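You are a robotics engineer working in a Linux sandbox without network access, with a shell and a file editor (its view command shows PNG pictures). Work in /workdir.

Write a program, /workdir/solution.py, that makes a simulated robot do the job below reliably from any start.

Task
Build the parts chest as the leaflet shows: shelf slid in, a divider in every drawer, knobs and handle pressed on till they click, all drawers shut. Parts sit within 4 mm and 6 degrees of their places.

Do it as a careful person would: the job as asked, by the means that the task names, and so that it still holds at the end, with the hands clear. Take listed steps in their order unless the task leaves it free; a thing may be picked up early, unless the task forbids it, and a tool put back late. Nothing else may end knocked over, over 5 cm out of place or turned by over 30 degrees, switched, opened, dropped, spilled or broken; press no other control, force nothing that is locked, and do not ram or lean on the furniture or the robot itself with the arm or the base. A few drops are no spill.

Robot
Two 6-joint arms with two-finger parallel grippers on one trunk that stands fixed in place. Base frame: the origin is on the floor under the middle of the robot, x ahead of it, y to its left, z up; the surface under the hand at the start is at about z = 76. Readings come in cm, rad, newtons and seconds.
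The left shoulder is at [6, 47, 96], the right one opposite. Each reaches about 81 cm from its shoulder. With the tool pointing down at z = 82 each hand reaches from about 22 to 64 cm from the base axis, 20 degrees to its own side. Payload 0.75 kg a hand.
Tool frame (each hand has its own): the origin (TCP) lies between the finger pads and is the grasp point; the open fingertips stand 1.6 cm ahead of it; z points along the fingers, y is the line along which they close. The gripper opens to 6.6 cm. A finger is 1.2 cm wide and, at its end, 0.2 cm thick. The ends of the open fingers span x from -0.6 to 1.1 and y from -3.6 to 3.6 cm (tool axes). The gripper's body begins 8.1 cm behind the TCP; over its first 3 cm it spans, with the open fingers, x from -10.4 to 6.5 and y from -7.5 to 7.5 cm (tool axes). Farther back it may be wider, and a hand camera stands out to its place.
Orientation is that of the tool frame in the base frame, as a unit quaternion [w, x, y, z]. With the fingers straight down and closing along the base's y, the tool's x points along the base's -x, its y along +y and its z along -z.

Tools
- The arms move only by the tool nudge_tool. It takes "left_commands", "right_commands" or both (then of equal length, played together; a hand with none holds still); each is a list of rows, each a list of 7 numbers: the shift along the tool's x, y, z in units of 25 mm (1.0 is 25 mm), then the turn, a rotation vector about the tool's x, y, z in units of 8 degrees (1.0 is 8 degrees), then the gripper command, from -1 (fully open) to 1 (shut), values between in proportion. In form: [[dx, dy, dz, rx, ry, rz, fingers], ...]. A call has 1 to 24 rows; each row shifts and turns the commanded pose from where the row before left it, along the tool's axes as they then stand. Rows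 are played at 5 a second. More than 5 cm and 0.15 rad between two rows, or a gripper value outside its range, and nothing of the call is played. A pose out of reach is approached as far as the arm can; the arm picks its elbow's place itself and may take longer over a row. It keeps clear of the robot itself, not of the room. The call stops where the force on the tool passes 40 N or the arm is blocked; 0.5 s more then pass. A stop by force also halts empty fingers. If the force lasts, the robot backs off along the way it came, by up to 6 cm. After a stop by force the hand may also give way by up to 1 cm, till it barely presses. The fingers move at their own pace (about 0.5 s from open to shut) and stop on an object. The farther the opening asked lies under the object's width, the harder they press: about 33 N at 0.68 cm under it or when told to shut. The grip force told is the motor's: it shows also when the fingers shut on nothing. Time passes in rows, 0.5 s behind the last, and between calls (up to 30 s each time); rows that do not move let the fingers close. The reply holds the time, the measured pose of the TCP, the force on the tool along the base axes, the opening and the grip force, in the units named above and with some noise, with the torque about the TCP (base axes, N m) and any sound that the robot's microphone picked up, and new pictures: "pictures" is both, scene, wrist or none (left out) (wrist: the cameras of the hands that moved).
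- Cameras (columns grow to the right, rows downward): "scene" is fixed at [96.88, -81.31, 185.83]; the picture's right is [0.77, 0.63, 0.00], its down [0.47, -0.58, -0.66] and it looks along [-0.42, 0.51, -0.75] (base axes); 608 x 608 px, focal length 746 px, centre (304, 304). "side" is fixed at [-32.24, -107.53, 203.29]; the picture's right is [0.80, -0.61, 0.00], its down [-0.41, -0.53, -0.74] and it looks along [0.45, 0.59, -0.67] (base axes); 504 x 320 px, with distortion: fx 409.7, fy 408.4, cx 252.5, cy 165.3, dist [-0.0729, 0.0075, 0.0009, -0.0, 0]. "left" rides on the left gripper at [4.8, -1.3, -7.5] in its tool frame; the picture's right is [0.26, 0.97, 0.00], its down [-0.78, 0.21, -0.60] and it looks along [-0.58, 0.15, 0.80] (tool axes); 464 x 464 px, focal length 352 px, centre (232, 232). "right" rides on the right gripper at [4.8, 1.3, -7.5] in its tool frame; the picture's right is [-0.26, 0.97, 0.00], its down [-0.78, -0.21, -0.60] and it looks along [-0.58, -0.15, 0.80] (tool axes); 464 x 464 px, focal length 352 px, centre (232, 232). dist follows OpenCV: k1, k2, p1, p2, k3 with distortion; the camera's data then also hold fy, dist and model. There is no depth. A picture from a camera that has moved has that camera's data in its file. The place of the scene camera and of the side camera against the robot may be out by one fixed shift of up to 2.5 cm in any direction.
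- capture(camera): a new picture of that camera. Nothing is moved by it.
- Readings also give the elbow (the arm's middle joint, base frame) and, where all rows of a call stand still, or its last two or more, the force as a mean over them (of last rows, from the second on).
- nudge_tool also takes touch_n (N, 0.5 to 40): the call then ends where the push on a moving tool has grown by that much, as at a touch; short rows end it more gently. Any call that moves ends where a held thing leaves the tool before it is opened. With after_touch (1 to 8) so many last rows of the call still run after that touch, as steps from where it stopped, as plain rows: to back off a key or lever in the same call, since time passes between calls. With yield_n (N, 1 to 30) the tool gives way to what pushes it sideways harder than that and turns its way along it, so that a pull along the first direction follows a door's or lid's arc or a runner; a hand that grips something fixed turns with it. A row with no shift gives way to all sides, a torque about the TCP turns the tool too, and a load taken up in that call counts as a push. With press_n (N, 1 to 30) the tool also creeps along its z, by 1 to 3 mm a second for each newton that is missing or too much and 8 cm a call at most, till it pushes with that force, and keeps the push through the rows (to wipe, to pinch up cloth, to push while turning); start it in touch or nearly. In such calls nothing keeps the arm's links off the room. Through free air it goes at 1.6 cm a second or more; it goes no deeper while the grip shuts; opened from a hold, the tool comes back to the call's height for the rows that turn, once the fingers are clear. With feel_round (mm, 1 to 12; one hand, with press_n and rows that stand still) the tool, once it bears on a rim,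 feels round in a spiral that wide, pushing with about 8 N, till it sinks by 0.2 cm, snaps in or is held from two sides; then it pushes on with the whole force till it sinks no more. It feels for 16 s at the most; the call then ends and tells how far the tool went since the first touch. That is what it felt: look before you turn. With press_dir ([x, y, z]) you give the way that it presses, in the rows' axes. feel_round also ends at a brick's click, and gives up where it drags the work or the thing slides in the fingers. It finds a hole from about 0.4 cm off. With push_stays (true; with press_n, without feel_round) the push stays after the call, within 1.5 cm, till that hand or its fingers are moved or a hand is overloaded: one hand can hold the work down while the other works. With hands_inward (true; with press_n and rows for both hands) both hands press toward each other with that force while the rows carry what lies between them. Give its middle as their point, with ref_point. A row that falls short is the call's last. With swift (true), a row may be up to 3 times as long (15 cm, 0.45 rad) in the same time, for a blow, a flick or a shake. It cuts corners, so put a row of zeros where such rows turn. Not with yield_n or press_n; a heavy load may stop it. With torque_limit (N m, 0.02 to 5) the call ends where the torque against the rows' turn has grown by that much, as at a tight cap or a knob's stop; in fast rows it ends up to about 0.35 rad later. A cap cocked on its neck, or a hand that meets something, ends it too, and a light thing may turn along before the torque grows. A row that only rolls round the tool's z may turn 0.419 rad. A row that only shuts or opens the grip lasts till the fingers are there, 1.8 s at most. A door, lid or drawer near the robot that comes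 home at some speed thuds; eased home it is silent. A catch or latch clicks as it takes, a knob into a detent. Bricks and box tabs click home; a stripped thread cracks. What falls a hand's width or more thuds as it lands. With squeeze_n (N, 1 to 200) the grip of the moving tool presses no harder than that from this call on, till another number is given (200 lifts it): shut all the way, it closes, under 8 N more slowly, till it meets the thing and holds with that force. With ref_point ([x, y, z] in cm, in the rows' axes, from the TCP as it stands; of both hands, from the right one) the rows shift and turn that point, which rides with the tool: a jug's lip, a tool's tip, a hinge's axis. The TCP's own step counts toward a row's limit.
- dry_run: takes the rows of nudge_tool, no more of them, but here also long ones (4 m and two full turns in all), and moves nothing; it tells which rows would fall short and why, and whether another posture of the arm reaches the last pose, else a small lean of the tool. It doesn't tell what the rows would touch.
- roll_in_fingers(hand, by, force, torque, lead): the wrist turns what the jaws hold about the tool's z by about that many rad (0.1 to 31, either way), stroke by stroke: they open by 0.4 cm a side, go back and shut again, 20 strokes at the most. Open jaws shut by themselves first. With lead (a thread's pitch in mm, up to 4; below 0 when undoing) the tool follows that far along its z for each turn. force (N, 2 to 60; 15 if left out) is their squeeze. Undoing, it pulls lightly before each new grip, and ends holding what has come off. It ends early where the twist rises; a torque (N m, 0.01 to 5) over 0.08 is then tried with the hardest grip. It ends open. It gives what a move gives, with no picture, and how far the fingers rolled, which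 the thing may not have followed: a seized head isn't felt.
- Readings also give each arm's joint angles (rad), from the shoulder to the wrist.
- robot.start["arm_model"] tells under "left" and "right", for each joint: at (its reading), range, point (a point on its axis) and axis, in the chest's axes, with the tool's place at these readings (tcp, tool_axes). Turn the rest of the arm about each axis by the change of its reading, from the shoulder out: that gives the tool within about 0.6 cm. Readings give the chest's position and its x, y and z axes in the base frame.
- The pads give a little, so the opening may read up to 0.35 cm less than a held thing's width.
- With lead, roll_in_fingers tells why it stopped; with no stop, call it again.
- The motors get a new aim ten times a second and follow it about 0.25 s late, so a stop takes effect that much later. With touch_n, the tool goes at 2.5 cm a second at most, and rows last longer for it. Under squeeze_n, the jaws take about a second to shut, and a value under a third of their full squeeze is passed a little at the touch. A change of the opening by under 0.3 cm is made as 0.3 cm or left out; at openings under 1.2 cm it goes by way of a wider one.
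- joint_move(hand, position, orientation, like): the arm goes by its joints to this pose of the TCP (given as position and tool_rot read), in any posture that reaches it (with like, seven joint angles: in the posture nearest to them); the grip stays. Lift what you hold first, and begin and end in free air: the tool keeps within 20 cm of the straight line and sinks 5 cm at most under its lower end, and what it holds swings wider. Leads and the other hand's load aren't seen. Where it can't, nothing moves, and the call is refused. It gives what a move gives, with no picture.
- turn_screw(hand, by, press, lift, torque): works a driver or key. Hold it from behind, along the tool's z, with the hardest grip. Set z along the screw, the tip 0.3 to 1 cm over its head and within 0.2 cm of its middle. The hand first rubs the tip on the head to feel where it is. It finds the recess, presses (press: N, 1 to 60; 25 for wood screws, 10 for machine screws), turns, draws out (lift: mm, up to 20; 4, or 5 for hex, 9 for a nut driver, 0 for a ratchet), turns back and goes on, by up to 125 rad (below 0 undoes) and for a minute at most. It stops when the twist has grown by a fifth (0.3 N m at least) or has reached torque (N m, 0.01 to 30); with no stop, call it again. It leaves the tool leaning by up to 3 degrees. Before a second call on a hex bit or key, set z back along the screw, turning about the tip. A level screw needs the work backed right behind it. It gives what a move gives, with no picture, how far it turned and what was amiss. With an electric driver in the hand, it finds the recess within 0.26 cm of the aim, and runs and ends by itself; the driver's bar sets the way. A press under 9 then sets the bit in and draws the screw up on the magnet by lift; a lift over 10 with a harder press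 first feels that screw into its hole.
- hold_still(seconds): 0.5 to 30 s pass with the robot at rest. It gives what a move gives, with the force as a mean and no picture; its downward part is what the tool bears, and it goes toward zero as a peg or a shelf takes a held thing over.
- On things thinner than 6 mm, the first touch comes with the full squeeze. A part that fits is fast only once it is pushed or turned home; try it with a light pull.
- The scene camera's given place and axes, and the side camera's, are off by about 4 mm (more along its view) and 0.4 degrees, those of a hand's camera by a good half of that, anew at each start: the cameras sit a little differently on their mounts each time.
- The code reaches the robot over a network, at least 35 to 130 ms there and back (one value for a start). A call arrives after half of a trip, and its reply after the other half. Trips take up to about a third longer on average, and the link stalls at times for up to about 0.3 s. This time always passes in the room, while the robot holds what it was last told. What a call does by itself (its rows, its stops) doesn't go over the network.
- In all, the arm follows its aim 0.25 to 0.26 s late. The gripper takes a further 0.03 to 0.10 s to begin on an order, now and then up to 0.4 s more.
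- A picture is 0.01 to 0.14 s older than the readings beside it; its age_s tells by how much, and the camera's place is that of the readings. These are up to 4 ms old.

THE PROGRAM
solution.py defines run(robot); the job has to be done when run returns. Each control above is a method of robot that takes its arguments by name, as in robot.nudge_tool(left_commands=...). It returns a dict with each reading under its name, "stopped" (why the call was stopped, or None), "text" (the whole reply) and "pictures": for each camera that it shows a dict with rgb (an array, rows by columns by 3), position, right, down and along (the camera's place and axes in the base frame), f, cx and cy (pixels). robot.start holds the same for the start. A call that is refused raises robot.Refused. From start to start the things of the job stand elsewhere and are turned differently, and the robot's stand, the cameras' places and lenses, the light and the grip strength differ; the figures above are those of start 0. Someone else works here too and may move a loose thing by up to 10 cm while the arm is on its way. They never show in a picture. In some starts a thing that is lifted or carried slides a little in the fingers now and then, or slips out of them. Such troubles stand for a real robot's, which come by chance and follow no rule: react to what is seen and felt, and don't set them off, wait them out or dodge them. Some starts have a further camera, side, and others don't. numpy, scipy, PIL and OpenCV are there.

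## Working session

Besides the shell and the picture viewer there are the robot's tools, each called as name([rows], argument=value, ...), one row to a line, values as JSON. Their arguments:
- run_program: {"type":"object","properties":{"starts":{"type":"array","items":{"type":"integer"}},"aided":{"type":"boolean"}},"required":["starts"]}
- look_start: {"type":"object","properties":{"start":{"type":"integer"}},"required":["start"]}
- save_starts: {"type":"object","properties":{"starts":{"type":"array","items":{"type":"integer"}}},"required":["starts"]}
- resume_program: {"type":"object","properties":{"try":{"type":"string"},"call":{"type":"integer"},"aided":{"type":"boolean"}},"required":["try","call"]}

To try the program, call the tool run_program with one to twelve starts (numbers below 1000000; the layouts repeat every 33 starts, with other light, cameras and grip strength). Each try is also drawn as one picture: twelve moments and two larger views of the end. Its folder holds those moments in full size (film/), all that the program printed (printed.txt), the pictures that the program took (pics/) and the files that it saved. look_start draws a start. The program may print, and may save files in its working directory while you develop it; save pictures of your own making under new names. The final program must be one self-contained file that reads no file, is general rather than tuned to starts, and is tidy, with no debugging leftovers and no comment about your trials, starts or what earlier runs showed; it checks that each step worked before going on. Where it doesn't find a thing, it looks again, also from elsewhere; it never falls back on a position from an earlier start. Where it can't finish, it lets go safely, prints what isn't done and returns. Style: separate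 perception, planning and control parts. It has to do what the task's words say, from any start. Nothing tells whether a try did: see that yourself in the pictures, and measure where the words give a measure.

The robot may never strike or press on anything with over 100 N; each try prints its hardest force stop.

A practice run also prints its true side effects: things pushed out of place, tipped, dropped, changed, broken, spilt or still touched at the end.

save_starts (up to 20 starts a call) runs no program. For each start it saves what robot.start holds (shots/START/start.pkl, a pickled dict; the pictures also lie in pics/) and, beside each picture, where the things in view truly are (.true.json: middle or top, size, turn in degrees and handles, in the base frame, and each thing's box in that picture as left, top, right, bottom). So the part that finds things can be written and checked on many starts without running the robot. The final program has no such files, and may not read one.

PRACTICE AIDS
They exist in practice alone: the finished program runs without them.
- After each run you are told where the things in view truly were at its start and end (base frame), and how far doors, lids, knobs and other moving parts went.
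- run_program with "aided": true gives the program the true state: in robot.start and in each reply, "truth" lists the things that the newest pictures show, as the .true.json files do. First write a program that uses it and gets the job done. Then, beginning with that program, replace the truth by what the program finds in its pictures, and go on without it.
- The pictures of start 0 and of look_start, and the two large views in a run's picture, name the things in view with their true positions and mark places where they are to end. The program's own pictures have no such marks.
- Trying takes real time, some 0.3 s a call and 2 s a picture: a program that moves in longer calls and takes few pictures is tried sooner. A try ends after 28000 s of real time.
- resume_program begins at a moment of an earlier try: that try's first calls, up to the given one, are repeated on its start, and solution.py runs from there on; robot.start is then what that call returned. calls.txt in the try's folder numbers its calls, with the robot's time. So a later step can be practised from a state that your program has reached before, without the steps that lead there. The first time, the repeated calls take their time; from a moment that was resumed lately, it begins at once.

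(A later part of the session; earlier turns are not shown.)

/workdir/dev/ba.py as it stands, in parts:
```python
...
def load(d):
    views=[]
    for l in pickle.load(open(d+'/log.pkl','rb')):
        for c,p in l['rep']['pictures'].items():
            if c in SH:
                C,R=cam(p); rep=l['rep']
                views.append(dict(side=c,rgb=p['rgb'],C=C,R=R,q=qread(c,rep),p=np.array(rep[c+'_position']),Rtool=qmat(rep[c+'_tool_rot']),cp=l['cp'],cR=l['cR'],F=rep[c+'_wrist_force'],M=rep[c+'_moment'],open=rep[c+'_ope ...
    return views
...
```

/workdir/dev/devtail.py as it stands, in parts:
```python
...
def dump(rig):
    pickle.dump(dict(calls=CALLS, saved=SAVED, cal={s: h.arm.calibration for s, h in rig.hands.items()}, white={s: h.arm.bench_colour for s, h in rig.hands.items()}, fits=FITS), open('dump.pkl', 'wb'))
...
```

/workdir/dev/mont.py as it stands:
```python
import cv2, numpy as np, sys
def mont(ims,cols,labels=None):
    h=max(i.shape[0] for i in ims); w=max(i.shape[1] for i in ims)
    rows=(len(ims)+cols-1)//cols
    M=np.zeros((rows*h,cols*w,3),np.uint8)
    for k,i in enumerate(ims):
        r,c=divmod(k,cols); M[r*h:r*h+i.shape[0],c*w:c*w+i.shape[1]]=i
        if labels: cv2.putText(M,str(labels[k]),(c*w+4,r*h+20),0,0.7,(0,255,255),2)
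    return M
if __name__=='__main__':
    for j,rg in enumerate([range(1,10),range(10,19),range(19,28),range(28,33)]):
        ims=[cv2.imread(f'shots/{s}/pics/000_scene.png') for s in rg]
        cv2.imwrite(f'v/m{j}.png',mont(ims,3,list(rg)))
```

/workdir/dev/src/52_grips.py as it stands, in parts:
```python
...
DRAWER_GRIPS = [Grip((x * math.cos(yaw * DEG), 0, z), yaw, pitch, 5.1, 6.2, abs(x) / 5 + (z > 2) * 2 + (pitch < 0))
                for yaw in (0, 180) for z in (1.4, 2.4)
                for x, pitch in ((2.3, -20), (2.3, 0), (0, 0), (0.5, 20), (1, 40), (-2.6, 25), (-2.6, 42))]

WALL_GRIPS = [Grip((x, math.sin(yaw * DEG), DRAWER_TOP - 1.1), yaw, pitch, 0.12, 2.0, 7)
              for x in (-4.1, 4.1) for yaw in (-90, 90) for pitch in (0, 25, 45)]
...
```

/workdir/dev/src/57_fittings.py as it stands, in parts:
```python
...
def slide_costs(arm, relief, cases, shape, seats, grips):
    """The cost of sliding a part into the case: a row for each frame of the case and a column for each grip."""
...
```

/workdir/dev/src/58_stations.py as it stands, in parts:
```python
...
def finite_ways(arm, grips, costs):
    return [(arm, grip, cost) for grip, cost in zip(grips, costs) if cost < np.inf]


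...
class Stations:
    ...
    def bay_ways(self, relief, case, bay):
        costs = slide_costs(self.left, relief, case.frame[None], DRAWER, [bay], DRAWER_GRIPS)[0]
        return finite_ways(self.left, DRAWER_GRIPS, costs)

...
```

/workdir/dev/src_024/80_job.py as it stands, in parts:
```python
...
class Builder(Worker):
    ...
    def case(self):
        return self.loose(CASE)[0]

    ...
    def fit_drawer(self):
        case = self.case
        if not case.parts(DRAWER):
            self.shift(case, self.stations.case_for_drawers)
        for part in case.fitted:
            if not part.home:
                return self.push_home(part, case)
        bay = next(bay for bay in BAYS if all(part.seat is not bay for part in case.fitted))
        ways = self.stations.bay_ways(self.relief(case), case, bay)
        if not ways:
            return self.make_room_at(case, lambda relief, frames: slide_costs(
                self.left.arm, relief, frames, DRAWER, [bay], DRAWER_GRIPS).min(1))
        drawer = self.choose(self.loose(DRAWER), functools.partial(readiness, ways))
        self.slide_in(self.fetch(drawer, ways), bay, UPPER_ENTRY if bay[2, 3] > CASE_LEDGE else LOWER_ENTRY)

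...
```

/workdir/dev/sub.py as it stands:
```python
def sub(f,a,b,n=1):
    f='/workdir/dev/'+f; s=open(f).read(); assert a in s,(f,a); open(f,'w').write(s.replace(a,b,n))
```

```bash
cd /workdir/dev; cat simall.sh; cat devtail.py | head -120; cat e11.py; cat build.py
```

```text
#!/bin/bash
# simall.sh RANGE1 RANGE2
timeout 1500 python3 sim.py ${1:-0:16} a > /tmp/s0 2>&1 &
timeout 1500 python3 sim.py ${2:-16:33} b > /tmp/s1 2>&1; wait
cat /tmp/s0 /tmp/s1 | sed "s/no way to bring the/NB/g;s/ where it is needed//g;s/>make_room//g;s/'//g" | cut -c1-210
import pickle, time
np.set_printoptions(precision=2, suppress=True, linewidth=200)
CALLS = []; RIG = []
class Spy:
    """logs all calls (without pixels, which the run folder keeps)"""
    def __init__(s, robot): s.r = robot; s.start = robot.start; s.Refused = robot.Refused; s.last = robot.start
    def __getattr__(s, name):
        f = getattr(s.r, name)
        def call(**kw):
            rep = f(**kw); s.last = rep
            CALLS.append((name, kw, {k: v for k, v in rep.items() if k != 'pictures'}))
            return rep
        return call
LOGF = open('log.txt', 'w', buffering=1)
T0 = time.time()
def log(*a):
    if a[0] in ('=====', 'FAILURE'): a += (f'cpu{time.process_time():.0f} w{time.time() - T0:.0f}',)
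    if a[0] == 'TAKE' and RIG: print(f'[{len(CALLS)}]', 'sag', *[(h.sag * 1000).round().astype(int) for h in RIG[0].hands.values()], file=LOGF)
    print(f'[{len(CALLS)}]', *a, file=LOGF)
_pp = plan_path
def plan_path(arm, relief, other, start, goal, openings, thing=None, hold=None):
    opening = max(openings); load = thing and apply(hold, thing.underside)
    try: return _pp(arm, relief, other, start, goal, openings, thing, hold)
    except NoWay:
        def info(T):
            c = [m for m in (1.4, .6, 0, -.5) if relief.clears_hand(T[None], opening, max(m, 0), m)[0] and (load is None or relief.clears(T[None], load, max(m, 0), floor=min(m, .8))[0])]
            return f'p{T[:3,3].round(0)} z{T[:3,2].round(1)} q{arm.solve(T).round(1)} clear{c[:1]} gap{gap_between(body_balls(arm,T,opening),other):.0f}'
        log('NOPATH', arm.side, load is not None, info(start)); log('NOPATH', info(goal))
        raise
SAVED = {}; BIN = open('shots.bin', 'wb')
def keep(tag, views):
    for v in (views if isinstance(views, list) else [views]):
        if not hasattr(v, 'at'):
            b = cv2.imencode('.png', v.rgb)[1].tobytes(); v.at = (BIN.tell(), len(b)); BIN.write(b); BIN.flush()
        SAVED.setdefault(tag, []).append(dict(at=v.at, side=v.arm.side if v.arm else None, motors=v.motors, opening=v.opening, camera=v.camera, f=v.focal, call=len(CALLS)))
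FITS = []
def shot(tag, view, placed=()):
    keep(tag, view); FITS.append((tag, len(SAVED[tag]) - 1, [(s.name, f.copy()) for s, f in placed]))
def desc(F): return np.r_[F[:3, 3], yaw_of(F) / DEG, np.degrees(np.arccos(np.clip(F[2, 2], -1, 1)))]
def dd(A, B):
    d = difference(np.eye(4), inverse(A) @ B); return np.r_[d[:3], d[3:] / DEG].round(2)
def dump(rig):
    pickle.dump(dict(calls=CALLS, saved=SAVED, cal={s: h.arm.calibration for s, h in rig.hands.items()}, white={s: h.arm.bench_colour for s, h in rig.hands.items()}, fits=FITS), open('dump.pkl', 'wb'))
def truth(rig, name):
    return [t for t in rig.robot.last.get('truth', []) if name in t['name']]
def where():
    import traceback,sys
    return '>'.join(f.name for f in traceback.extract_tb(sys.exc_info()[2])[1:])
def run(robot):
    rig = Rig(Spy(robot)); RIG.append(rig)
    try: experiment(rig)
    except Exception:
        import traceback; log(traceback.format_exc()); print(traceback.format_exc().splitlines()[-1][-150:])
    finally: dump(rig)
def usecal(rig, name):
    for s, c in pickle.load(open('/workdir/dev/' + name, 'rb')).items(): rig.hands[s].arm.set_calibration(c)
def st(h, tag=''):
    log(tag, h.side, 'p', h.tool[:3, 3], 'aim', h.arm.forward(h.aim + h.arm.offsets + h.sag)[:3, 3], 'F', h.force, 'open', h.opening, h.squeeze, h.rig.robot.last['stopped'], *[f'{k}={v}' for k, v in h.rig.robot.last.items() if 'allow' not in k and not k.startswith('left j') and k.split('_')[0] not in ('left', 'right', 'clock', 'text', 'pictures', 'stopped', 'chest position', 'chest axes', 'truth')])
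NAMES = {'case': 'case', 'shelf': 'ribbed shelf', 'drawer': 'steel drawer', 'divider': 'drawer divider', 'knob': 'red knob', 'handle': 'handle'}
def last_truth():
    for n, kw, r in CALLS[::-1]:
        if r.get('truth'): return r['truth']
    return []
def true_of(shape, frame):
    c = apply(frame, shape.middle); T = last_truth(); T = T['things'] if isinstance(T, dict) else T
    T = [t for t in T if NAMES[shape.name] in t['name'] and 'strip' not in t['name']]
    return min(T, key=lambda t: np.linalg.norm(t['centre'] - c)) if T else None
def true_offset(w, shape, target, seat, frame=None):
    """true centre of the part from its seated centre, in the target's axes"""
    a, b = true_of(shape, target.frame @ seat if frame is None else frame), true_of(target.shape, target.frame)
    if not a or not b: return None
    R = target.frame[:3, :3]
    if R[2, 2] > 0.999:
        yaw = (b['yaw'] + 90) * DEG; yaw += math.pi * (abs(wrap(yaw - yaw_of(target.frame))) > 1.6)
        if abs(wrap(yaw - yaw_of(target.frame))) < 0.1: R = rot_z(yaw)
    return (R.T @ (np.array(a['centre']) - b['centre']) + target.shape.middle - apply(seat, shape.middle)).round(2)
def report(d, views):
    est = apply(inverse(d.anchor) @ d.part.frame, d.part.shape.middle) - apply(d.seat, d.part.shape.middle)
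    tr = true_offset(None, d.part.shape, d.target, d.seat, d.part.frame)
    log('SIGHT', d.part.shape.name, 'lead', d.offset(), 'rot', dd(d.anchor @ d.seat, d.part.frame)[3:], 'ERR', None if tr is None else (est - tr).round(2))
    for v in views:
        own = v.arm is d.hand.arm; T = d.anchor if own else d.target.frame
        shot('o' if own else 'w', v, d.target.placed(T) + d.part.placed(T @ inverse(d.anchor) @ d.part.frame))
def extras(r):
    return [l[:200] for l in r['text'].splitlines() if not l.startswith(('left_', 'right_', 'chest', 'clock', 'stops so', 'left joints', 'right joints', 'truth'))]
def yaw_of(frame): return math.atan2(frame[1, 0], frame[0, 0])
def wrap(angle): return (angle + math.pi) % (2 * math.pi) - math.pi
def experiment(rig):
    b = Builder(rig)
    try: b.build(); b.let_go()
    finally:
        pickle.dump([(s.name, F) for s, F in b.world.placed()], open('end.pkl', 'wb'))
        n = open('log.txt').read().count('FAILURE')
        print(len(CALLS), 'calls', n, 'failures; left', len(b.undone()))
import glob,sys
def source():
    return '\n\n'.join(open(f).read() for f in sorted(glob.glob('/workdir/dev/src/*.py')))
if __name__=='__main__':
    s=source()
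    for t in sys.argv[1:]: s+='\n\n'+open('/workdir/dev/'+t).read()
    open('/workdir/solution.py','w').write(s)
    compile(s,'solution.py','exec')
```

```bash
cd /workdir/dev; cat > /tmp/ed.py <<'EOF'
from sub import sub
sub('src/52_grips.py', '''WALL_GRIPS = [''', '''# To slide a drawer in, the camera has to look toward the case
SLIDING_GRIPS = [grip for grip in DRAWER_GRIPS if grip.yaw == 0]

WALL_GRIPS = [''')
sub('src/58_stations.py', '''        costs = slide_costs(self.left, relief, case.frame[None], DRAWER, [bay], DRAWER_GRIPS)[0]
        return finite_ways(self.left, DRAWER_GRIPS, costs)''', '''        costs = slide_costs(self.left, relief, case.frame[None], DRAWER, [bay], SLIDING_GRIPS)[0]
        return finite_ways(self.left, SLIDING_GRIPS, costs)''')
sub('src/80_job.py', '''self.left.arm, relief, frames, DRAWER, [bay], DRAWER_GRIPS).min(1))''', '''self.left.arm, relief, frames, DRAWER, [bay], SLIDING_GRIPS).min(1))''')
EOF
PYTHONPATH=. python3 /tmp/ed.py; cat sub.py; timeout 570 ./simall.sh 14,20,24,2,3,6,8 16,18,22,29,10,13,23
```

```text
def sub(f,a,b,n=1):
    f='/workdir/dev/'+f; s=open(f).read(); assert a in s,(f,a); open(f,'w').write(s.replace(a,b,n))
14 she1 dra27 div6 kno7 han3 cas1 37s 764 ok room1 way0 lifts 2  
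20 cas3 she1 dra25 div6 kno8 han2 39s 758 ok room3 way0 lifts 7!,2,2  
24 cas3 she1 div6 dra23 kno9 han1 36s 742 ok room1 way0 lifts 7!,2,2  
2 she1 dra24 div6 kno10 cas2 han1 35s 756 ok room1 way0 lifts 2,2  
3 dra25 cas3 kno9 she1 div6 han1 41s 753 ok room0 way2 lifts 2,2,2  
6 cas3 she1 div6 dra23 kno8 han1 31s 718 ok room0 way0 lifts 2,2,2  
8 dra32 cas3 she1 div6 kno10 han1 42s 867 ok room1 way3 lifts 2,2,2  
16 cas2 she2 kno9 dra24 div6 han1 47s 759 ok room1 way0 lifts 2,2  
18 kno12 cas4 she1 dra24 div6 han1 82s 791 ok room4 way0 lifts 7!,2,2,2  
22 dra26 cas3 she1 div6 kno7 han2 41s 757 ok room1 way1 lifts 2,10!,2  
29 cas3 she1 dra25 div6 kno11 han2 37s 782 ok room1 way0 lifts 2,2,2  
10 cas2 kno11 she1 dra24 div6 han2 43s 785 ok room1 way1 lifts 2,2  
13 dra25 kno9 cas2 she1 han2 div6 39s 772 ok room2 way2 lifts 2,2  
23 cas3 she1 dra26 div6 kno8 han2 31s 754 ok room1 way0 lifts 2,2,2  
```

```bash
cd /workdir/dev; cp -r src src_025; python3 build.py devtail.py e11.py
```

```text
(no output)
```

run_program(starts=[102,105,107,109,112,117,119,122], aided=true)

```text
start 102: the program ran to its end; ended at 2829 s after 1865 calls; force stops 0; side effects: none; picture: runs/025_start102/film.png
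truly, at the start (base frame, cm): chest case middle [59.6, 5.7, 81.3], turned 87.0 degrees; ribbed shelf middle [63.0, -25.2, 78.3], turned -91.0 degrees; small steel drawer middle [44.0, 43.6, 77.8], turned -93.0 degrees; drawer divider middle [50.6, -10.7, 78.4], turned -84.0 degrees; small steel drawer middle [42.2, 30.4, 77.8], turned -91.0 degrees; drawer divider middle [50.9, -13.9, 78.4], turned -84.0 degrees; small steel drawer middle [46.2, 22.9, 77.8], turned -90.0 degrees; drawer divider middle [51.2, -17.1, 78.4], turned -84.0 degrees; small steel drawer middle [66.7, 41.5, 77.8], turned -115.0 degrees; drawer divider middle [51.6, -20.3, 78.4], turned -84.0 degrees; small steel drawer middle [52.5, 34.2, 77.8], turned -87.0 degrees; drawer divider middle [51.9, -23.5, 78.4], turned -84.0 degrees; small steel drawer middle [60.5, 22.8, 77.8], turned -91.0 degrees; drawer divider middle [52.2, -26.6, 78.4], turned -84.0 degrees; red knob middle [62.7, -10.0, 76.8], turned -76.0 degrees; red knob middle [70.5, -30.4, 76.8], turned -177.0 degrees
truly, at the end (base frame, cm): chest case middle [53.7, 14.3, 81.3], turned -94.0 degrees; ribbed shelf middle [53.7, 14.3, 82.2], turned -94.0 degrees; small steel drawer middle [53.4, 8.8, 83.5], turned -94.0 degrees; drawer divider middle [53.7, 8.7, 79.2], turned -5.0 degrees; small steel drawer middle [54.0, 19.8, 79.2], turned -93.0 degrees; drawer divider middle [54.8, 19.8, 83.5], turned 166.0 degrees; small steel drawer middle [53.7, 14.2, 79.2], turned -94.0 degrees; drawer divider middle [54.0, 14.1, 79.2], turned -3.0 degrees; small steel drawer middle [53.4, 8.6, 79.2], turned -94.0 degrees; drawer divider middle [53.6, 8.7, 83.5], turned 176.0 degrees; small steel drawer middle [53.7, 14.2, 83.5],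 turned -94.0 degrees; drawer divider middle [54.3, 19.7, 79.2], turned 177.0 degrees; small steel drawer middle [54.1, 19.9, 83.5], turned -94.0 degrees; drawer divider middle [54.0, 14.2, 83.5], turned -4.0 degrees; red knob middle [49.4, 20.1, 79.2], turned -93.0 degrees; red knob middle [49.1, 14.5, 83.5], turned 86.0 degrees
1865 calls 4 failures; left 0

start 105: the program ran to its end; ended at 3055 s after 1746 calls; force stops 0; side effects: none; picture: runs/025_start105/film.png
truly, at the start (base frame, cm): chest case middle [54.9, -5.1, 81.3], turned 84.0 degrees; ribbed shelf middle [62.0, -48.3, 77.8], turned -91.0 degrees; small steel drawer middle [44.3, 31.4, 77.8], turned -86.0 degrees; drawer divider middle [50.9, -26.3, 78.4], turned -87.0 degrees; small steel drawer middle [44.8, 20.6, 77.8], turned -91.0 degrees; drawer divider middle [51.1, -29.5, 78.4], turned -87.0 degrees; small steel drawer middle [41.4, 8.6, 77.8], turned -100.0 degrees; drawer divider middle [51.2, -32.7, 78.4], turned -87.0 degrees; small steel drawer middle [70.6, 27.0, 77.8], turned -52.0 degrees; drawer divider middle [51.4, -35.9, 78.4], turned -87.0 degrees; small steel drawer middle [56.4, 25.3, 77.8], turned -67.0 degrees; drawer divider middle [51.5, -39.1, 78.4], turned -87.0 degrees; small steel drawer middle [58.3, 12.0, 77.8], turned -82.0 degrees; drawer divider middle [51.7, -42.3, 78.4], turned -87.0 degrees; red knob middle [44.7, -16.7, 76.8], turned -135.0 degrees; red knob middle [57.0, -17.1, 76.9], turned 95.0 degrees
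truly, at the end (base frame, cm): chest case middle [58.0, 0.6, 81.3], turned -100.0 degrees; ribbed shelf middle [58.0, 0.5, 82.2], turned -100.0 degrees; small steel drawer middle [58.0, 0.6, 79.2], turned -100.0 degrees; drawer divider middle [59.2, 6.1, 79.2], turned -9.0 degrees; small steel drawer middle [57.9, 0.5, 83.5], turned -100.0 degrees; drawer divider middle [57.3, -4.9, 83.5], turned -10.0 degrees; small steel drawer middle [56.8, -4.8, 79.2], turned -101.0 degrees; drawer divider middle [58.2, 0.5, 79.2], turned -10.0 degrees; small steel drawer middle [58.9, 6.2, 79.2], turned -99.0 degrees; drawer divider middle [59.3, 6.1, 83.5], turned -10.0 degrees; small steel drawer middle [59.0, 6.1, 83.5], turned -100.0 degrees; drawer divider middle [58.2, 0.4, 83.5], turned -10.0 degrees; small steel drawer middle [57.0, -4.9, 83.5], turned -100.0 degrees; drawer divider middle [57.1, -4.9, 79.2], turned -12.0 degrees; red knob middle [53.4, 1.4, 79.2], turned -100.0 degrees; red knob middle [54.4, 6.9, 83.5], turned -100.0 degrees
1746 calls 10 failures; left 2

start 107: the program ran to its end; ended at 5078 s after 3047 calls; force stops 0; side effects: none; picture: runs/025_start107/film.png
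truly, at the start (base frame, cm): chest case middle [56.9, -1.9, 81.3], turned 105.0 degrees; ribbed shelf middle [67.3, -23.1, 77.7], turned 19.0 degrees; small steel drawer middle [45.5, 42.0, 77.8], turned -73.0 degrees; drawer divider middle [50.1, -18.0, 78.4], turned -88.0 degrees; small steel drawer middle [42.0, 32.9, 77.8], turned -106.0 degrees; drawer divider middle [50.2, -21.2, 78.4], turned -88.0 degrees; small steel drawer middle [53.0, 13.9, 77.8], turned -68.0 degrees; drawer divider middle [50.3, -24.4, 78.4], turned -88.0 degrees; small steel drawer middle [62.5, 40.9, 77.8], turned -91.0 degrees; drawer divider middle [50.4, -27.6, 78.4], turned -88.0 degrees; small steel drawer middle [58.1, 32.3, 77.8], turned -86.0 degrees; drawer divider middle [50.5, -30.8, 78.4], turned -88.0 degrees; small steel drawer middle [54.2, 25.1, 77.8], turned -87.0 degrees; drawer divider middle [50.6, -34.0, 78.4], turned -88.0 degrees; red knob middle [39.6, -4.1, 76.8], turned 166.0 degrees; red knob middle [47.5, -2.3, 76.8], turned -167.0 degrees
truly, at the end (base frame, cm): chest case middle [54.3, 0.2, 81.3], turned -74.0 degrees; ribbed shelf middle [54.3, 0.3, 82.2], turned 106.0 degrees; small steel drawer middle [45.7, 46.2, 77.8], turned 0.0 degrees; drawer divider middle [43.4, 58.3, 77.8], turned 121.0 degrees; small steel drawer middle [41.7, 34.0, 77.8], turned -1.0 degrees; drawer divider middle [60.3, 13.6, 77.8], turned -59.0 degrees; small steel drawer middle [42.1, 18.2, 77.8], turned -30.0 degrees; drawer divider middle [41.7, 34.3, 77.8], turned -91.0 degrees; small steel drawer middle [60.1, 13.9, 77.8], turned -149.0 degrees; drawer divider middle [52.1, 24.5, 77.8], turned 92.0 degrees; small steel drawer middle [43.5, 58.1, 77.8],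 turned 30.0 degrees; drawer divider middle [42.3, 18.4, 77.8], turned 60.0 degrees; small steel drawer middle [52.1, 24.2, 77.8], turned 2.0 degrees; drawer divider middle [45.7, 46.5, 77.8], turned 90.0 degrees; red knob middle [52.2, 19.6, 77.8], turned -178.0 degrees; red knob middle [40.0, -40.0, 76.8], turned -4.0 degrees
3047 calls 17 failures; left 9

start 109: the program ran to its end; ended at 2149 s after 1458 calls; force stops 0; side effects: none; picture: runs/025_start109/film.png
truly, at the start (base frame, cm): chest case middle [54.4, -2.5, 81.3], turned 105.0 degrees; ribbed shelf middle [64.4, -34.1, 78.1], turned 110.0 degrees; small steel drawer middle [44.5, 42.5, 77.8], turned -101.0 degrees; drawer divider middle [52.0, -17.0, 78.4], turned -90.0 degrees; small steel drawer middle [45.8, 30.8, 77.8], turned -81.0 degrees; drawer divider middle [52.0, -20.2, 78.4], turned -90.0 degrees; small steel drawer middle [46.8, 23.1, 77.8], turned -94.0 degrees; drawer divider middle [52.0, -23.4, 78.4], turned -90.0 degrees; small steel drawer middle [63.5, 43.2, 77.8], turned -111.0 degrees; drawer divider middle [52.0, -26.6, 78.4], turned -90.0 degrees; small steel drawer middle [58.0, 34.0, 77.8], turned -79.0 degrees; drawer divider middle [52.0, -29.8, 78.4], turned -90.0 degrees; small steel drawer middle [59.7, 22.0, 77.8], turned -109.0 degrees; drawer divider middle [52.0, -33.0, 78.4], turned -90.0 degrees; red knob middle [37.3, -31.5, 76.8], turned -146.0 degrees; red knob middle [44.5, 13.5, 76.9], turned -20.0 degrees
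truly, at the end (base frame, cm): chest case middle [54.2, 3.0, 81.3], turned -94.0 degrees; ribbed shelf middle [54.2, 3.0, 82.2], turned 86.0 degrees; small steel drawer middle [54.2, 3.0, 79.2], turned -94.0 degrees; drawer divider middle [54.9, 8.5, 83.5], turned -3.0 degrees; small steel drawer middle [54.6, 8.6, 79.2], turned -94.0 degrees; drawer divider middle [54.0, -2.7, 79.2], turned -5.0 degrees; small steel drawer middle [54.2, 3.0, 83.5], turned -94.0 degrees; drawer divider middle [54.5, 2.9, 79.2], turned -4.0 degrees; small steel drawer middle [53.7, -2.6, 79.2], turned -95.0 degrees; drawer divider middle [54.8, 8.5, 79.2], turned -3.0 degrees; small steel drawer middle [53.8, -2.7, 83.5], turned -94.0 degrees; drawer divider middle [54.5, 2.9, 83.5], turned -4.0 degrees; small steel drawer middle [54.6, 8.5, 83.5], turned -94.0 degrees; drawer divider middle [54.1, -2.7, 83.5], turned -4.0 degrees; red knob middle [50.0, 8.9, 79.2], turned 86.0 degrees; red knob middle [50.0, 8.9, 83.5], turned 86.0 degrees
1458 calls 0 failures; left 0

start 112: the program ran to its end; ended at 2319 s after 1571 calls; force stops 1, the hardest at 40 N; side effects: none; picture: runs/025_start112/film.png
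truly, at the start (base frame, cm): chest case middle [56.5, -22.8, 81.3], turned 94.0 degrees; ribbed shelf middle [71.5, -47.5, 77.7], turned -161.0 degrees; small steel drawer middle [44.0, 21.4, 77.8], turned -95.0 degrees; drawer divider middle [51.8, -37.9, 78.4], turned -90.0 degrees; small steel drawer middle [42.0, 12.6, 77.8], turned -82.0 degrees; drawer divider middle [51.8, -41.1, 78.4], turned -90.0 degrees; small steel drawer middle [43.2, 4.4, 77.8], turned -87.0 degrees; drawer divider middle [51.8, -44.3, 78.4], turned -90.0 degrees; small steel drawer middle [59.0, 21.8, 77.8], turned -69.0 degrees; drawer divider middle [51.8, -47.5, 78.4], turned -90.0 degrees; small steel drawer middle [57.0, 12.9, 77.8], turned -85.0 degrees; drawer divider middle [51.8, -50.7, 78.4], turned -90.0 degrees; small steel drawer middle [58.2, -1.9, 77.8], turned -91.0 degrees; drawer divider middle [51.9, -53.9, 78.4], turned -90.0 degrees; red knob middle [47.6, -21.8, 76.8], turned 144.0 degrees; red knob middle [39.6, -42.3, 76.8], turned -57.0 degrees
truly, at the end (base frame, cm): chest case middle [48.8, 0.9, 81.3], turned -105.0 degrees; ribbed shelf middle [48.8, 0.8, 82.2], turned -105.0 degrees; small steel drawer middle [48.8, 0.7, 83.5], turned -105.0 degrees; drawer divider middle [49.0, 0.6, 83.5], turned -15.0 degrees; small steel drawer middle [48.8, 0.9, 79.2], turned -105.0 degrees; drawer divider middle [50.4, 6.3, 79.2], turned -14.0 degrees; small steel drawer middle [47.3, -4.4, 79.2], turned -106.0 degrees; drawer divider middle [50.6, 6.3, 83.5], turned -15.0 degrees; small steel drawer middle [50.2, 6.3, 79.2], turned -104.0 degrees; drawer divider middle [47.5, -4.5, 79.2], turned -16.0 degrees; small steel drawer middle [50.3, 6.3, 83.5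], turned -105.0 degrees; drawer divider middle [49.1, 0.8, 79.2], turned 165.0 degrees; small steel drawer middle [47.4, -4.5, 83.5], turned -105.0 degrees; drawer divider middle [47.6, -4.6, 83.5], turned 165.0 degrees; red knob middle [42.9, -3.3, 83.5], turned -105.0 degrees; red knob middle [45.7, 7.4, 79.2], turned 76.0 degrees
1571 calls 1 failures; left 0

start 117: the program ran to its end; ended at 1296 s after 536 calls; force stops 0; side effects: none; picture: runs/025_start117/film.png
truly, at the start (base frame, cm): chest case middle [50.7, 6.1, 81.3], turned 94.0 degrees; ribbed shelf middle [68.1, -33.1, 77.9], turned 93.0 degrees; small steel drawer middle [45.3, 44.3, 77.8], turned -102.0 degrees; drawer divider middle [52.6, -13.8, 78.4], turned -88.0 degrees; small steel drawer middle [42.1, 34.2, 77.8], turned -86.0 degrees; drawer divider middle [52.7, -17.0, 78.4], turned -88.0 degrees; small steel drawer middle [41.8, 21.1, 77.8], turned -75.0 degrees; drawer divider middle [52.8, -20.2, 78.4], turned -88.0 degrees; small steel drawer middle [70.9, 42.3, 77.8], turned -114.0 degrees; drawer divider middle [52.9, -23.4, 78.4], turned -88.0 degrees; small steel drawer middle [56.5, 29.8, 77.8], turned -89.0 degrees; drawer divider middle [53.0, -26.6, 78.4], turned -88.0 degrees; small steel drawer middle [52.5, 19.6, 77.8], turned -92.0 degrees; drawer divider middle [53.2, -29.8, 78.4], turned -88.0 degrees; red knob middle [58.6, 6.8, 76.8], turned -81.0 degrees; red knob middle [48.9, -39.3, 76.9], turned 4.0 degrees
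truly, at the end (base frame, cm): chest case middle [54.4, 0.4, 81.3], turned -59.0 degrees; ribbed shelf middle [54.4, 0.5, 82.2], turned 121.0 degrees; small steel drawer middle [45.3, 44.3, 77.8], turned -102.0 degrees; drawer divider middle [52.6, -14.0, 78.4], turned -89.0 degrees; small steel drawer middle [42.1, 34.2, 77.8], turned -86.0 degrees; drawer divider middle [52.7, -17.2, 78.4], turned -89.0 degrees; small steel drawer middle [41.9, 22.0, 77.8], turned 150.0 degrees; drawer divider middle [52.8, -20.4, 78.4], turned -89.0 degrees; small steel drawer middle [70.9, 42.3, 77.8], turned -114.0 degrees; drawer divider middle [41.8, 21.7, 77.8], turned -120.0 degrees; small steel drawer middle [42.1, -5.4, 78.0], turned -117.0 degrees; drawer divider middle [52.9, -26.8, 78.4], turned -89.0 degrees; small steel drawer middle [36.2, -2.8, 80.2], turned -107.0 degrees; drawer divider middle [43.3, -7.2, 76.1], turned -45.0 degrees; red knob middle [48.9, -39.3, 76.9], turned 4.0 degrees; red knob middle [54.1, -38.4, 76.8], turned -176.0 degrees
536 calls 8 failures; left 18

start 119: the program ran to its end; ended at 2342 s after 1663 calls; force stops 0; side effects: none; picture: runs/025_start119/film.png
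truly, at the start (base frame, cm): chest case middle [52.3, -23.3, 81.3], turned 89.0 degrees; ribbed shelf middle [63.1, -46.1, 78.3], turned -97.0 degrees; small steel drawer middle [46.6, 24.2, 77.8], turned -85.0 degrees; drawer divider middle [53.1, -36.2, 78.4], turned -99.0 degrees; small steel drawer middle [41.6, 11.0, 77.8], turned -91.0 degrees; drawer divider middle [52.6, -39.3, 78.4], turned -99.0 degrees; small steel drawer middle [46.2, 3.6, 77.8], turned -93.0 degrees; drawer divider middle [52.1, -42.5, 78.4], turned -99.0 degrees; small steel drawer middle [70.7, 21.7, 77.8], turned -114.0 degrees; drawer divider middle [51.6, -45.6, 78.4], turned -99.0 degrees; small steel drawer middle [56.8, 15.9, 77.8], turned -73.0 degrees; drawer divider middle [51.1, -48.8, 78.4], turned -99.0 degrees; small steel drawer middle [57.4, 4.1, 77.8], turned -108.0 degrees; drawer divider middle [50.5, -52.0, 78.4], turned -99.0 degrees; red knob middle [50.2, -63.9, 76.8], turned -106.0 degrees; red knob middle [43.1, -27.4, 76.8], turned 157.0 degrees
truly, at the end (base frame, cm): chest case middle [58.5, 5.9, 81.3], turned -91.0 degrees; ribbed shelf middle [58.5, 5.9, 82.2], turned -91.0 degrees; small steel drawer middle [58.5, 0.4, 83.5], turned -91.0 degrees; drawer divider middle [58.9, 11.4, 83.5], turned -1.0 degrees; small steel drawer middle [58.5, 5.9, 79.2], turned -90.0 degrees; drawer divider middle [58.8, 6.0, 83.5], turned -1.0 degrees; small steel drawer middle [58.6, 11.5, 83.5], turned -90.0 degrees; drawer divider middle [58.8, 11.4, 79.2], turned 0.0 degrees; small steel drawer middle [58.5, 6.0, 83.5], turned -90.0 degrees; drawer divider middle [58.8, 5.9, 79.2], turned 179.0 degrees; small steel drawer middle [58.4, 0.3, 79.2], turned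 -91.0 degrees; drawer divider middle [58.7, 0.3, 79.2], turned -1.0 degrees; small steel drawer middle [58.5, 11.4, 79.2], turned -90.0 degrees; drawer divider middle [58.7, 0.4, 83.5], turned -1.0 degrees; red knob middle [54.0, 11.5, 83.5], turned -90.0 degrees; red knob middle [53.9, 5.9, 79.2], turned -90.0 degrees
1663 calls 8 failures; left 2

start 122: the program ran to its end; ended at 2264 s after 1543 calls; force stops 0; side effects: none; picture: runs/025_start122/film.png
truly, at the start (base frame, cm): chest case middle [57.2, -4.6, 81.3], turned 77.0 degrees; ribbed shelf middle [66.5, -35.0, 78.3], turned -100.0 degrees; small steel drawer middle [47.9, 29.1, 77.8], turned -99.0 degrees; drawer divider middle [53.5, -27.2, 78.4], turned -89.0 degrees; small steel drawer middle [45.6, 21.2, 77.8], turned -93.0 degrees; drawer divider middle [53.5, -30.4, 78.4], turned -89.0 degrees; small steel drawer middle [41.3, 7.9, 77.8], turned -94.0 degrees; drawer divider middle [53.6, -33.6, 78.4], turned -89.0 degrees; small steel drawer middle [60.0, 32.3, 77.8], turned -86.0 degrees; drawer divider middle [53.6, -36.8, 78.4], turned -89.0 degrees; small steel drawer middle [61.2, 23.9, 77.8], turned -89.0 degrees; drawer divider middle [53.7, -40.0, 78.4], turned -89.0 degrees; small steel drawer middle [60.0, 12.0, 77.8], turned -124.0 degrees; drawer divider middle [53.8, -43.2, 78.4], turned -89.0 degrees; red knob middle [37.4, -30.3, 76.8], turned 171.0 degrees; red knob middle [64.0, -21.6, 76.8], turned 147.0 degrees
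truly, at the end (base frame, cm): chest case middle [52.7, 7.9, 81.3], turned -87.0 degrees; ribbed shelf middle [52.7, 7.8, 82.2], turned -87.0 degrees; small steel drawer middle [52.7, 7.9, 79.2], turned -87.0 degrees; drawer divider middle [53.0, 7.9, 79.2], turned 3.0 degrees; small steel drawer middle [52.7, 7.7, 83.5], turned -87.0 degrees; drawer divider middle [52.6, 13.4, 79.2], turned 3.0 degrees; small steel drawer middle [53.0, 2.3, 83.5], turned -87.0 degrees; drawer divider middle [52.7, 13.3, 83.5], turned 4.0 degrees; small steel drawer middle [53.0, 2.4, 79.2], turned -87.0 degrees; drawer divider middle [53.3, 2.4, 79.2], turned 3.0 degrees; small steel drawer middle [52.4, 13.4, 83.5], turned -87.0 degrees; drawer divider middle [53.0, 7.7, 83.5], turned 3.0 degrees; small steel drawer middle [52.3, 13.4, 79.2], turned -87.0 degrees; drawer divider middle [53.3, 2.3, 83.5], turned 3.0 degrees; red knob middle [47.7, 13.1, 79.2], turned 93.0 degrees; red knob middle [48.4, 2.1, 79.2], turned 93.0 degrees
1543 calls 1 failures; left 0
```

```bash
cd /workdir/dev; for s in 102 105 107 112 117 119 122; do echo == $s; grep FAILURE ../runs/025_start$s/log.txt | cut -c1-190; done; cat lg.sh
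```

```text
== 102
[509] FAILURE stopped in row 8 (left hand): the held thing left the tool; the commanded pose is now the measured one fit_divider>shift>carry>put>travel_and_look>travel>go>follow>follow>run c
[618] FAILURE the drawer is not where it was fit_divider>shift>carry>take>close_on>measure cpu53 w738
[852] FAILURE the divider does not go in fit_divider>enter>attempts cpu74 w1020
[1312] FAILURE the fingers missed the knob fit_knob>shift>carry>take>close_on cpu105 w1580
== 105
[373] FAILURE stopped in row 3 (left hand): the held thing left the tool; the commanded pose is now the measured one fit_divider>shift>carry>put>travel_and_look>travel>go>follow>follow>run c
[1012] FAILURE stopped in row 3 (left hand): the held thing left the tool; the commanded pose is now the measured one fit_knob>shift>carry>put>travel_and_look>travel>go>follow>follow>run cpu
[1405] FAILURE stopped in row 3 (left hand): the held thing left the tool; the commanded pose is now the measured one fit_drawer>slide_in>travel>go>follow>follow>run cpu114 w1727
[1598] FAILURE no way to push the handle home push_home cpu132 w1969
[1624] FAILURE no way to push the handle home push_home cpu134 w2014
[1648] FAILURE no way to push the handle home push_home cpu135 w2055
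[1672] FAILURE no way to push the handle home push_home cpu136 w2092
[1696] FAILURE no way to push the handle home push_home cpu138 w2133
[1720] FAILURE no way to push the handle home push_home cpu139 w2171
[1744] FAILURE no way to push the handle home push_home cpu140 w2209
== 107
[100] FAILURE the drawer is not where it was fit_shelf>shift>shift>carry>take>close_on>measure cpu19 w173
[197] FAILURE stopped in row 4 (right hand): the held thing left the tool; the commanded pose is now the measured one fit_shelf>slide_in>travel>go>follow>follow>run cpu28 w296
[725] FAILURE stopped in row 4 (left hand): the held thing left the tool; the commanded pose is now the measured one fit_divider>store_drawers>shift>carry>put>travel_and_look>travel>go>follo
[760] FAILURE no way to bring the drawer where it is needed fit_divider>store_drawers>shift>make_room>plan_room cpu67 w935
[793] FAILURE no way to bring the drawer where it is needed fit_divider>store_drawers>shift>make_room>plan_room cpu73 w1006
[827] FAILURE the drawer is not where it was fit_divider>store_drawers>shift>carry>take>close_on>measure cpu77 w1079
[863] FAILURE the drawer is not where it was fit_divider>store_drawers>shift>carry>take>close_on>measure cpu81 w1150
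[909] FAILURE the drawer has slid in the fingers fit_divider>store_drawers>shift>carry>take>check_hold cpu86 w1231
[1546] FAILURE the drawer has slid in the fingers fit_knob>attempts>sight cpu139 w1920
[1734] FAILURE the knob does not go in fit_knob>attempts cpu158 w2136
[2002] FAILURE the knob does not go in fit_knob>attempts cpu183 w2410
[2170] FAILURE the knob does not go in fit_knob>attempts cpu201 w2603
[2338] FAILURE the knob does not go in fit_knob>attempts cpu223 w2808
[2551] FAILURE the knob does not go in fit_knob>attempts cpu244 w3031
[2737] FAILURE the knob does not go in fit_knob>attempts cpu260 w3213
[2919] FAILURE the knob does not go in fit_knob>attempts cpu278 w3413
[3028] FAILURE the drawer has slid in the fingers fit_knob>check_hold cpu285 w3536
== 112
[501] FAILURE the drawer is not where it was fit_divider>shift>carry>take>close_on>measure cpu48 w614
== 117
[98] FAILURE the case is not where it was fit_shelf>shift>carry>take>close_on>measure cpu51 w202
[359] FAILURE stopped in row 5 (left hand): the held thing left the tool; the commanded pose is now the measured one fit_divider>store_drawers>shift>carry>put>travel_and_look>travel>go>follo
[385] FAILURE no way to bring the drawer where it is needed fit_divider>store_drawers>shift>make_room>plan_room cpu76 w559
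[409] FAILURE no way to bring the drawer where it is needed fit_divider>store_drawers>shift>make_room>plan_room cpu81 w607
[433] FAILURE no way to bring the drawer where it is needed fit_divider>store_drawers>shift>make_room>plan_room cpu86 w656
[485] FAILURE the drawer is not where it was fit_divider>shift>carry>put>measure cpu92 w740
[510] FAILURE no way to bring the drawer where it is needed fit_divider>store_drawers>shift>make_room>plan_room cpu97 w790
[534] FAILURE no way to bring the drawer where it is needed fit_divider>store_drawers>shift>make_room>plan_room cpu101 w836
== 119
[23] FAILURE the case is not where it was fit_shelf>shift>carry>take>close_on>measure cpu11 w84
[1644] FAILURE the handle does not go in fit_handle>enter>attempts cpu114 w1873
[1646] FAILURE no room to put down the handle regroup>put_down>plan_put cpu114 w1874
[1648] FAILURE no room to put down the handle regroup>put_down>plan_put cpu114 w1876
[1650] FAILURE no room to put down the handle regroup>put_down>plan_put cpu114 w1877
[1652] FAILURE no room to put down the handle regroup>put_down>plan_put cpu115 w1879
[1654] FAILURE no room to put down the handle regroup>put_down>plan_put cpu115 w1880
[1656] FAILURE no room to put down the handle regroup>put_down>plan_put cpu115 w1882
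== 122
[131] FAILURE the drawer is not where it was fit_divider>shift>carry>take>close_on>measure cpu19 w229
#!/bin/bash
# lg.sh RUN [from to [level]]  level 0: steps, 1: +takes, 2: +details, 3: all
case ${4:-1} in
0) P='FAILURE\|NOPATH\|MAKE\|Trace\|Error';;
1) P='FAILURE\|NOPATH\|MAKE\|Trace\|Error\|TAKE\|PUT\|=====\|PUSH HOME\|peek';;
2) P='FAILURE\|NOPATH\|MAKE\|Trace\|Error\|TAKE\|PUT\|=====\|PUSH\|ENTERED\|seated\|measure\|hold \|found\|SLID\|DOWN\|closed\|FACING\|MEET';;
*) P='.';;
esac
cat /workdir/runs/$1/log.txt | awk -v a=${2:-0} -v b=${3:-99999} '{n=substr($1,2)+0; if(n>=a&&n<=b)print}' | grep "$P" | sed -E 's/(\.[0-9]{2})[0-9]+/\1/g;s/  */ /g;s/\[ /[/g;s/ \]/]/g;s/-?0\.( |\])/0\1/g;s/ None$//;s/===== /= /;s/^\[([0-9]+)\]/\1/' | cut -c1-${W:-140}
```

```bash
cd /workdir/dev; W=150 ./lg.sh 025_start117 330 540 2 | head -70; cat t_calls.py | head -30; python3 t_calls.py 025_start117 350:360
```

```text
335 FACING [11.5 8.4]
343 ENTERED 1.13 of 1.3 [0.03 0]
344 DOWN [-0.07 0.03 0.31]
347 measure drawer [46.22 -7.98 76.05 -28.42 0.48] [-0.1 0.06 0.04 0.33 0.1 1.14] 0.94 56
347 seated divider [-0.03 0.02 -0.03 0 0.01 -0.73] 0.91 20 [-0.03 -0.08 0.08]
347 = fitting a divider cpu70 w499
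347 TAKE drawer left [-2.6 0 1.4] 0 25 0.0 [46.22 -7.98 76.01 -28.42 0.14]
349 measure drawer [46.24 -7.99 76.01 -28.87 0.25] [0.02 0 0 -0.04 -0.27 -0.44] 0.85 107
351 measure drawer [46.18 -8.02 76.02 -29.5 0.27] [-0.03 -0.05 0.02 -0.27 -0.27 -0.63] 0.89 107
354 closed 5.11
358 hold drawer [0.04 0.07 -0.07 0.15 0.36 1.76] 0.81 99 1
358 PUT drawer [43.9 54. 76. 90 0]
359 FAILURE stopped in row 5 (left hand): the held thing left the tool; the commanded pose is now the measured one fit_divider>store_drawers>shift>car
383 found drawer [79.89 -50.84 76. 87.69 0] [53.95 -23.43 -15.5 1.02 -0.04 116.06]
383 found knob [37.1 -10.89 76.8 -176. 0] [-0.16 3.86 0 0 0 12.26]
385 = fitting a divider cpu73 w556
385 FAILURE no way to bring the drawer where it is needed fit_divider>store_drawers>shift>make_room>plan_room cpu76 w559
407 found drawer [80.23 -50.78 76. 89.74 0] [0.07 -0.33 0 0 0 2.05]
409 = fitting a divider cpu78 w603
409 FAILURE no way to bring the drawer where it is needed fit_divider>store_drawers>shift>make_room>plan_room cpu81 w607
431 found drawer [80.02 -50.86 76. 87.31 0] [-0.08 0.21 0 0 0 -2.43]
433 = fitting a divider cpu83 w652
433 FAILURE no way to bring the drawer where it is needed fit_divider>store_drawers>shift>make_room>plan_room cpu86 w656
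462 = fitting a divider cpu89 w713
462 TAKE drawer left [0.5 0 1.4] 0 20 0.0 [56.56 29.77 76. 1.47 0]
463 measure drawer [56.56 29.77 76.05 1.04 0.17] [0 0 0.05 0 0.17 -0.43] 0.95 48
468 measure drawer [56.55 29.76 76.05 0.92 0.12] [-0.01 -0.01 0.05 -0.01 0.12 -0.11] 0.97 43
473 closed 5.11
476 hold drawer [-0.09 -0.01 -0.05 0.33 0.01 -0.2] 0.88 52 1
476 PUT drawer [41.9 -6. 76. -30 0]
481 hold drawer [-0.9 0.2 -0.37 1.35 4.29 -1.52] 0.47 40 1
485 measure drawer [43.56 -5. 75.64 -27.11 0.28] [0.73 1.34 -0.36 -0.06 0.28 2.15] 0.42 70
485 FAILURE the drawer is not where it was fit_divider>shift>carry>put>measure cpu92 w740
508 found drawer [80.08 -50.87 76. 86.78 0] [-0.01 -0.06 0 0 0 -0.53]
508 found drawer [42.09 -5.36 76. -26.93 0] [-0.38 0.31 0 0 0 2.34]
510 = fitting a divider cpu93 w786
510 FAILURE no way to bring the drawer where it is needed fit_divider>store_drawers>shift>make_room>plan_room cpu97 w790
532 found drawer [79.94 -50.84 76. 87.24 0] [0.02 0.14 0 0 0 0.46]
534 = fitting a divider cpu98 w832
534 FAILURE no way to bring the drawer where it is needed fit_divider>store_drawers>shift>make_room>plan_room cpu101 w836
from lib import *
D=pickle.load(open(sorted(glob.glob('/workdir/runs/'+sys.argv[1]+'*'))[0]+'/dump.pkl','rb'))
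for i in eval('np.r_['+sys.argv[2]+']'):
    if i>len(D['calls']): break
    n,kw,r=D['calls'][i-1]
    for s in SIDES:
        if s+'_commands' in kw: print(i,s[0],len(kw[s+'_commands']),r['clock'],r[s+'_position'],r[s+'_opening'],r[s+'_gripper_force'],r[s+'_wrist_force'],r['stopped'] or '',[l[:60] for l in r['text'].splitlines() if 'heard' in l] or '')
350 l 2 684.7 [43.12, -6.09, 82.52] 6.2 0.1 [-4.6, 7.6, 1.3]  
351 l 1 685.4 [43.1, -6.07, 82.42] 6.2 0.0 [-6.6, 10.7, 1.3]  
352 l 5 687.0 [43.68, -6.43, 78.68] 6.2 0.0 [-8.6, 13.6, 3.2]  
353 l 1 687.8 [43.75, -6.5, 78.88] 6.2 0.1 [1.9, -2.5, -2.0]  
354 l 1 689.2 [43.8, -6.55, 78.92] 5.11 33.4 [-1.2, -1.4, 0.8]  
355 l 3 690.4 [43.75, -6.37, 80.17] 5.11 33.0 [3.5, -5.2, -4.9]  
356 l 1 691.2 [43.76, -6.44, 80.4] 5.11 33.0 [0.6, -1.6, -5.4]  
357 l 1 691.9 [43.85, -6.65, 80.86] 5.11 33.8 [7.7, -11.7, -3.7]  
358 l 1 692.7 [43.87, -6.72, 81.04] 5.11 33.2 [8.4, -13.3, -4.3]  
359 l 5 695.0 [41.01, -2.87, 93.56] 0.0 25.7 [-2.0, 3.3, -0.3] stopped in row 5 (left hand): the held thing left the tool; the commanded pose is now the measured one 
```

```bash
cd /workdir/dev; for a in "025_start102 506:510" "025_start105 370:374,1009:1013,1402:1406" "025_start107 194:198,722:726"; do python3 t_calls.py $a | cut -c1-110; done; cat > t_rows.py <<'EOF'
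from lib import *
D=pickle.load(open(sorted(glob.glob('/workdir/runs/'+sys.argv[1]+'*'))[0]+'/dump.pkl','rb'))
for i in eval('np.r_['+sys.argv[2]+']'):
    n,kw,r=D['calls'][i-1]
    for s in SIDES:
        if s+'_commands' in kw: print(i,s, [(round(np.linalg.norm(x[:3])*2.5,1), round(np.linalg.norm(x[3:6])*8)) for x in kw[s+'_commands']])
EOF
python3 t_rows.py 025_start117 359;python3 t_rows.py 025_start102 509; python3 t_rows.py 025_start105 373,1012,1405; python3 t_rows.py 025_start107 197,725
```

```text
506 l 3 815.0 [43.45, 51.46, 81.01] 5.08 33.5 [2.2, 0.0, -4.8]  
507 l 1 815.8 [43.48, 51.49, 81.05] 5.08 33.5 [3.0, -2.0, -5.1]  
508 l 3 817.1 [43.04, 51.52, 85.77] 5.08 33.2 [-1.2, 0.2, -5.1]  
509 l 17 819.8 [39.14, 26.27, 85.97] 0.0 26.1 [-0.6, 0.3, 0.9] stopped in row 8 (left hand): the held thing le
370 l 3 639.4 [44.32, 31.7, 80.74] 5.09 33.0 [1.1, -0.8, -4.3]  
371 l 1 640.3 [44.52, 31.6, 80.83] 5.09 33.0 [0.3, 0.2, -4.8]  
372 l 1 641.1 [44.6, 31.58, 80.9] 5.09 33.8 [-0.5, 0.4, -4.9]  
373 l 3 643.1 [44.6, 31.51, 85.99] 0.0 20.1 [2.5, -1.4, 0.7] stopped in row 3 (left hand): the held thing left
1009 l 3 1569.2 [41.81, 8.95, 80.22] 5.09 32.9 [0.3, -0.2, -5.1]  
1010 l 1 1570.0 [42.02, 8.73, 80.57] 5.09 32.6 [1.0, -1.0, -4.4]  
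1011 l 1 1570.8 [42.06, 8.68, 80.64] 5.09 32.9 [-0.2, -0.6, -5.0]  
1012 l 3 1573.2 [42.19, 8.6, 85.81] 0.0 20.9 [-2.3, 1.7, -0.2] stopped in row 3 (left hand): the held thing le
1402 l 4 2193.9 [51.82, 27.32, 80.71] 5.09 33.0 [5.6, -2.9, -4.7]  
1403 l 1 2194.7 [51.85, 27.39, 80.88] 5.09 33.0 [-0.7, 0.3, -4.3]  
1404 l 1 2195.6 [51.89, 27.35, 80.98] 5.09 32.6 [-1.6, -0.5, -5.3]  
1405 l 3 2197.9 [51.77, 27.31, 86.08] 0.0 24.6 [0.9, -0.8, 1.0] stopped in row 3 (left hand): the held thing l
194 r 4 396.4 [65.09, -27.06, 81.88] 0.1 32.5 [6.4, 1.6, -4.4]  
195 r 1 397.2 [65.22, -26.96, 82.54] 0.1 33.3 [-1.5, 0.1, -4.6]  
196 r 1 397.9 [65.23, -26.95, 82.61] 0.1 32.8 [-1.9, -0.5, -4.1]  
197 r 4 399.9 [64.37, -27.08, 90.58] 0.0 26.6 [-9.8, -0.5, -1.5] stopped in row 4 (right hand): the held thing
722 l 1 1209.7 [44.37, -5.68, 80.92] 5.1 33.2 [2.6, -3.9, -4.8]  
723 l 1 1210.5 [44.51, -5.79, 81.41] 5.1 32.5 [1.1, -1.8, -4.0]  
724 l 1 1211.2 [44.51, -5.8, 81.44] 5.1 33.1 [1.7, -2.4, -3.9]  
725 l 4 1213.6 [38.16, -2.43, 84.79] 0.0 19.8 [-0.9, 2.2, 0.1] stopped in row 4 (left hand): the held thing le
359 left [(np.float64(3.3), 0), (np.float64(3.2), 0), (np.float64(3.2), 0), (np.float64(3.2), 0), (np.float64(0.0), 0)]
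509 left [(np.float64(3.4), 6), (np.float64(3.3), 5), (np.float64(3.3), 6), (np.float64(3.3), 6), (np.float64(3.4), 6), (np.float64(3.3), 5), (np.float64(3.4), 6), (np.float64(3.4), 5), (np.float64(3.4), 6), (np.float64(3.4), 6), (np.float64(3.4), 6), (np.float64(3.4), 6), (np.float64(3.4), 6), (np.float64(3.4), 6), (np.float64(3.4), 6), (np.float64(3.4), 6), (np.float64(0.0), 0)]
373 left [(np.float64(2.5), 0), (np.float64(2.5), 0), (np.float64(0.0), 0)]
1012 left [(np.float64(2.5), 0), (np.float64(2.5), 0), (np.float64(0.0), 0)]
1405 left [(np.float64(2.4), 1), (np.float64(2.5), 0), (np.float64(0.0), 0)]
197 right [(np.float64(2.6), 1), (np.float64(2.7), 0), (np.float64(2.7), 0), (np.float64(0.0), 0)]
725 left [(np.float64(2.7), 0), (np.float64(2.6), 0), (np.float64(2.6), 0), (np.float64(0.0), 0)]
```

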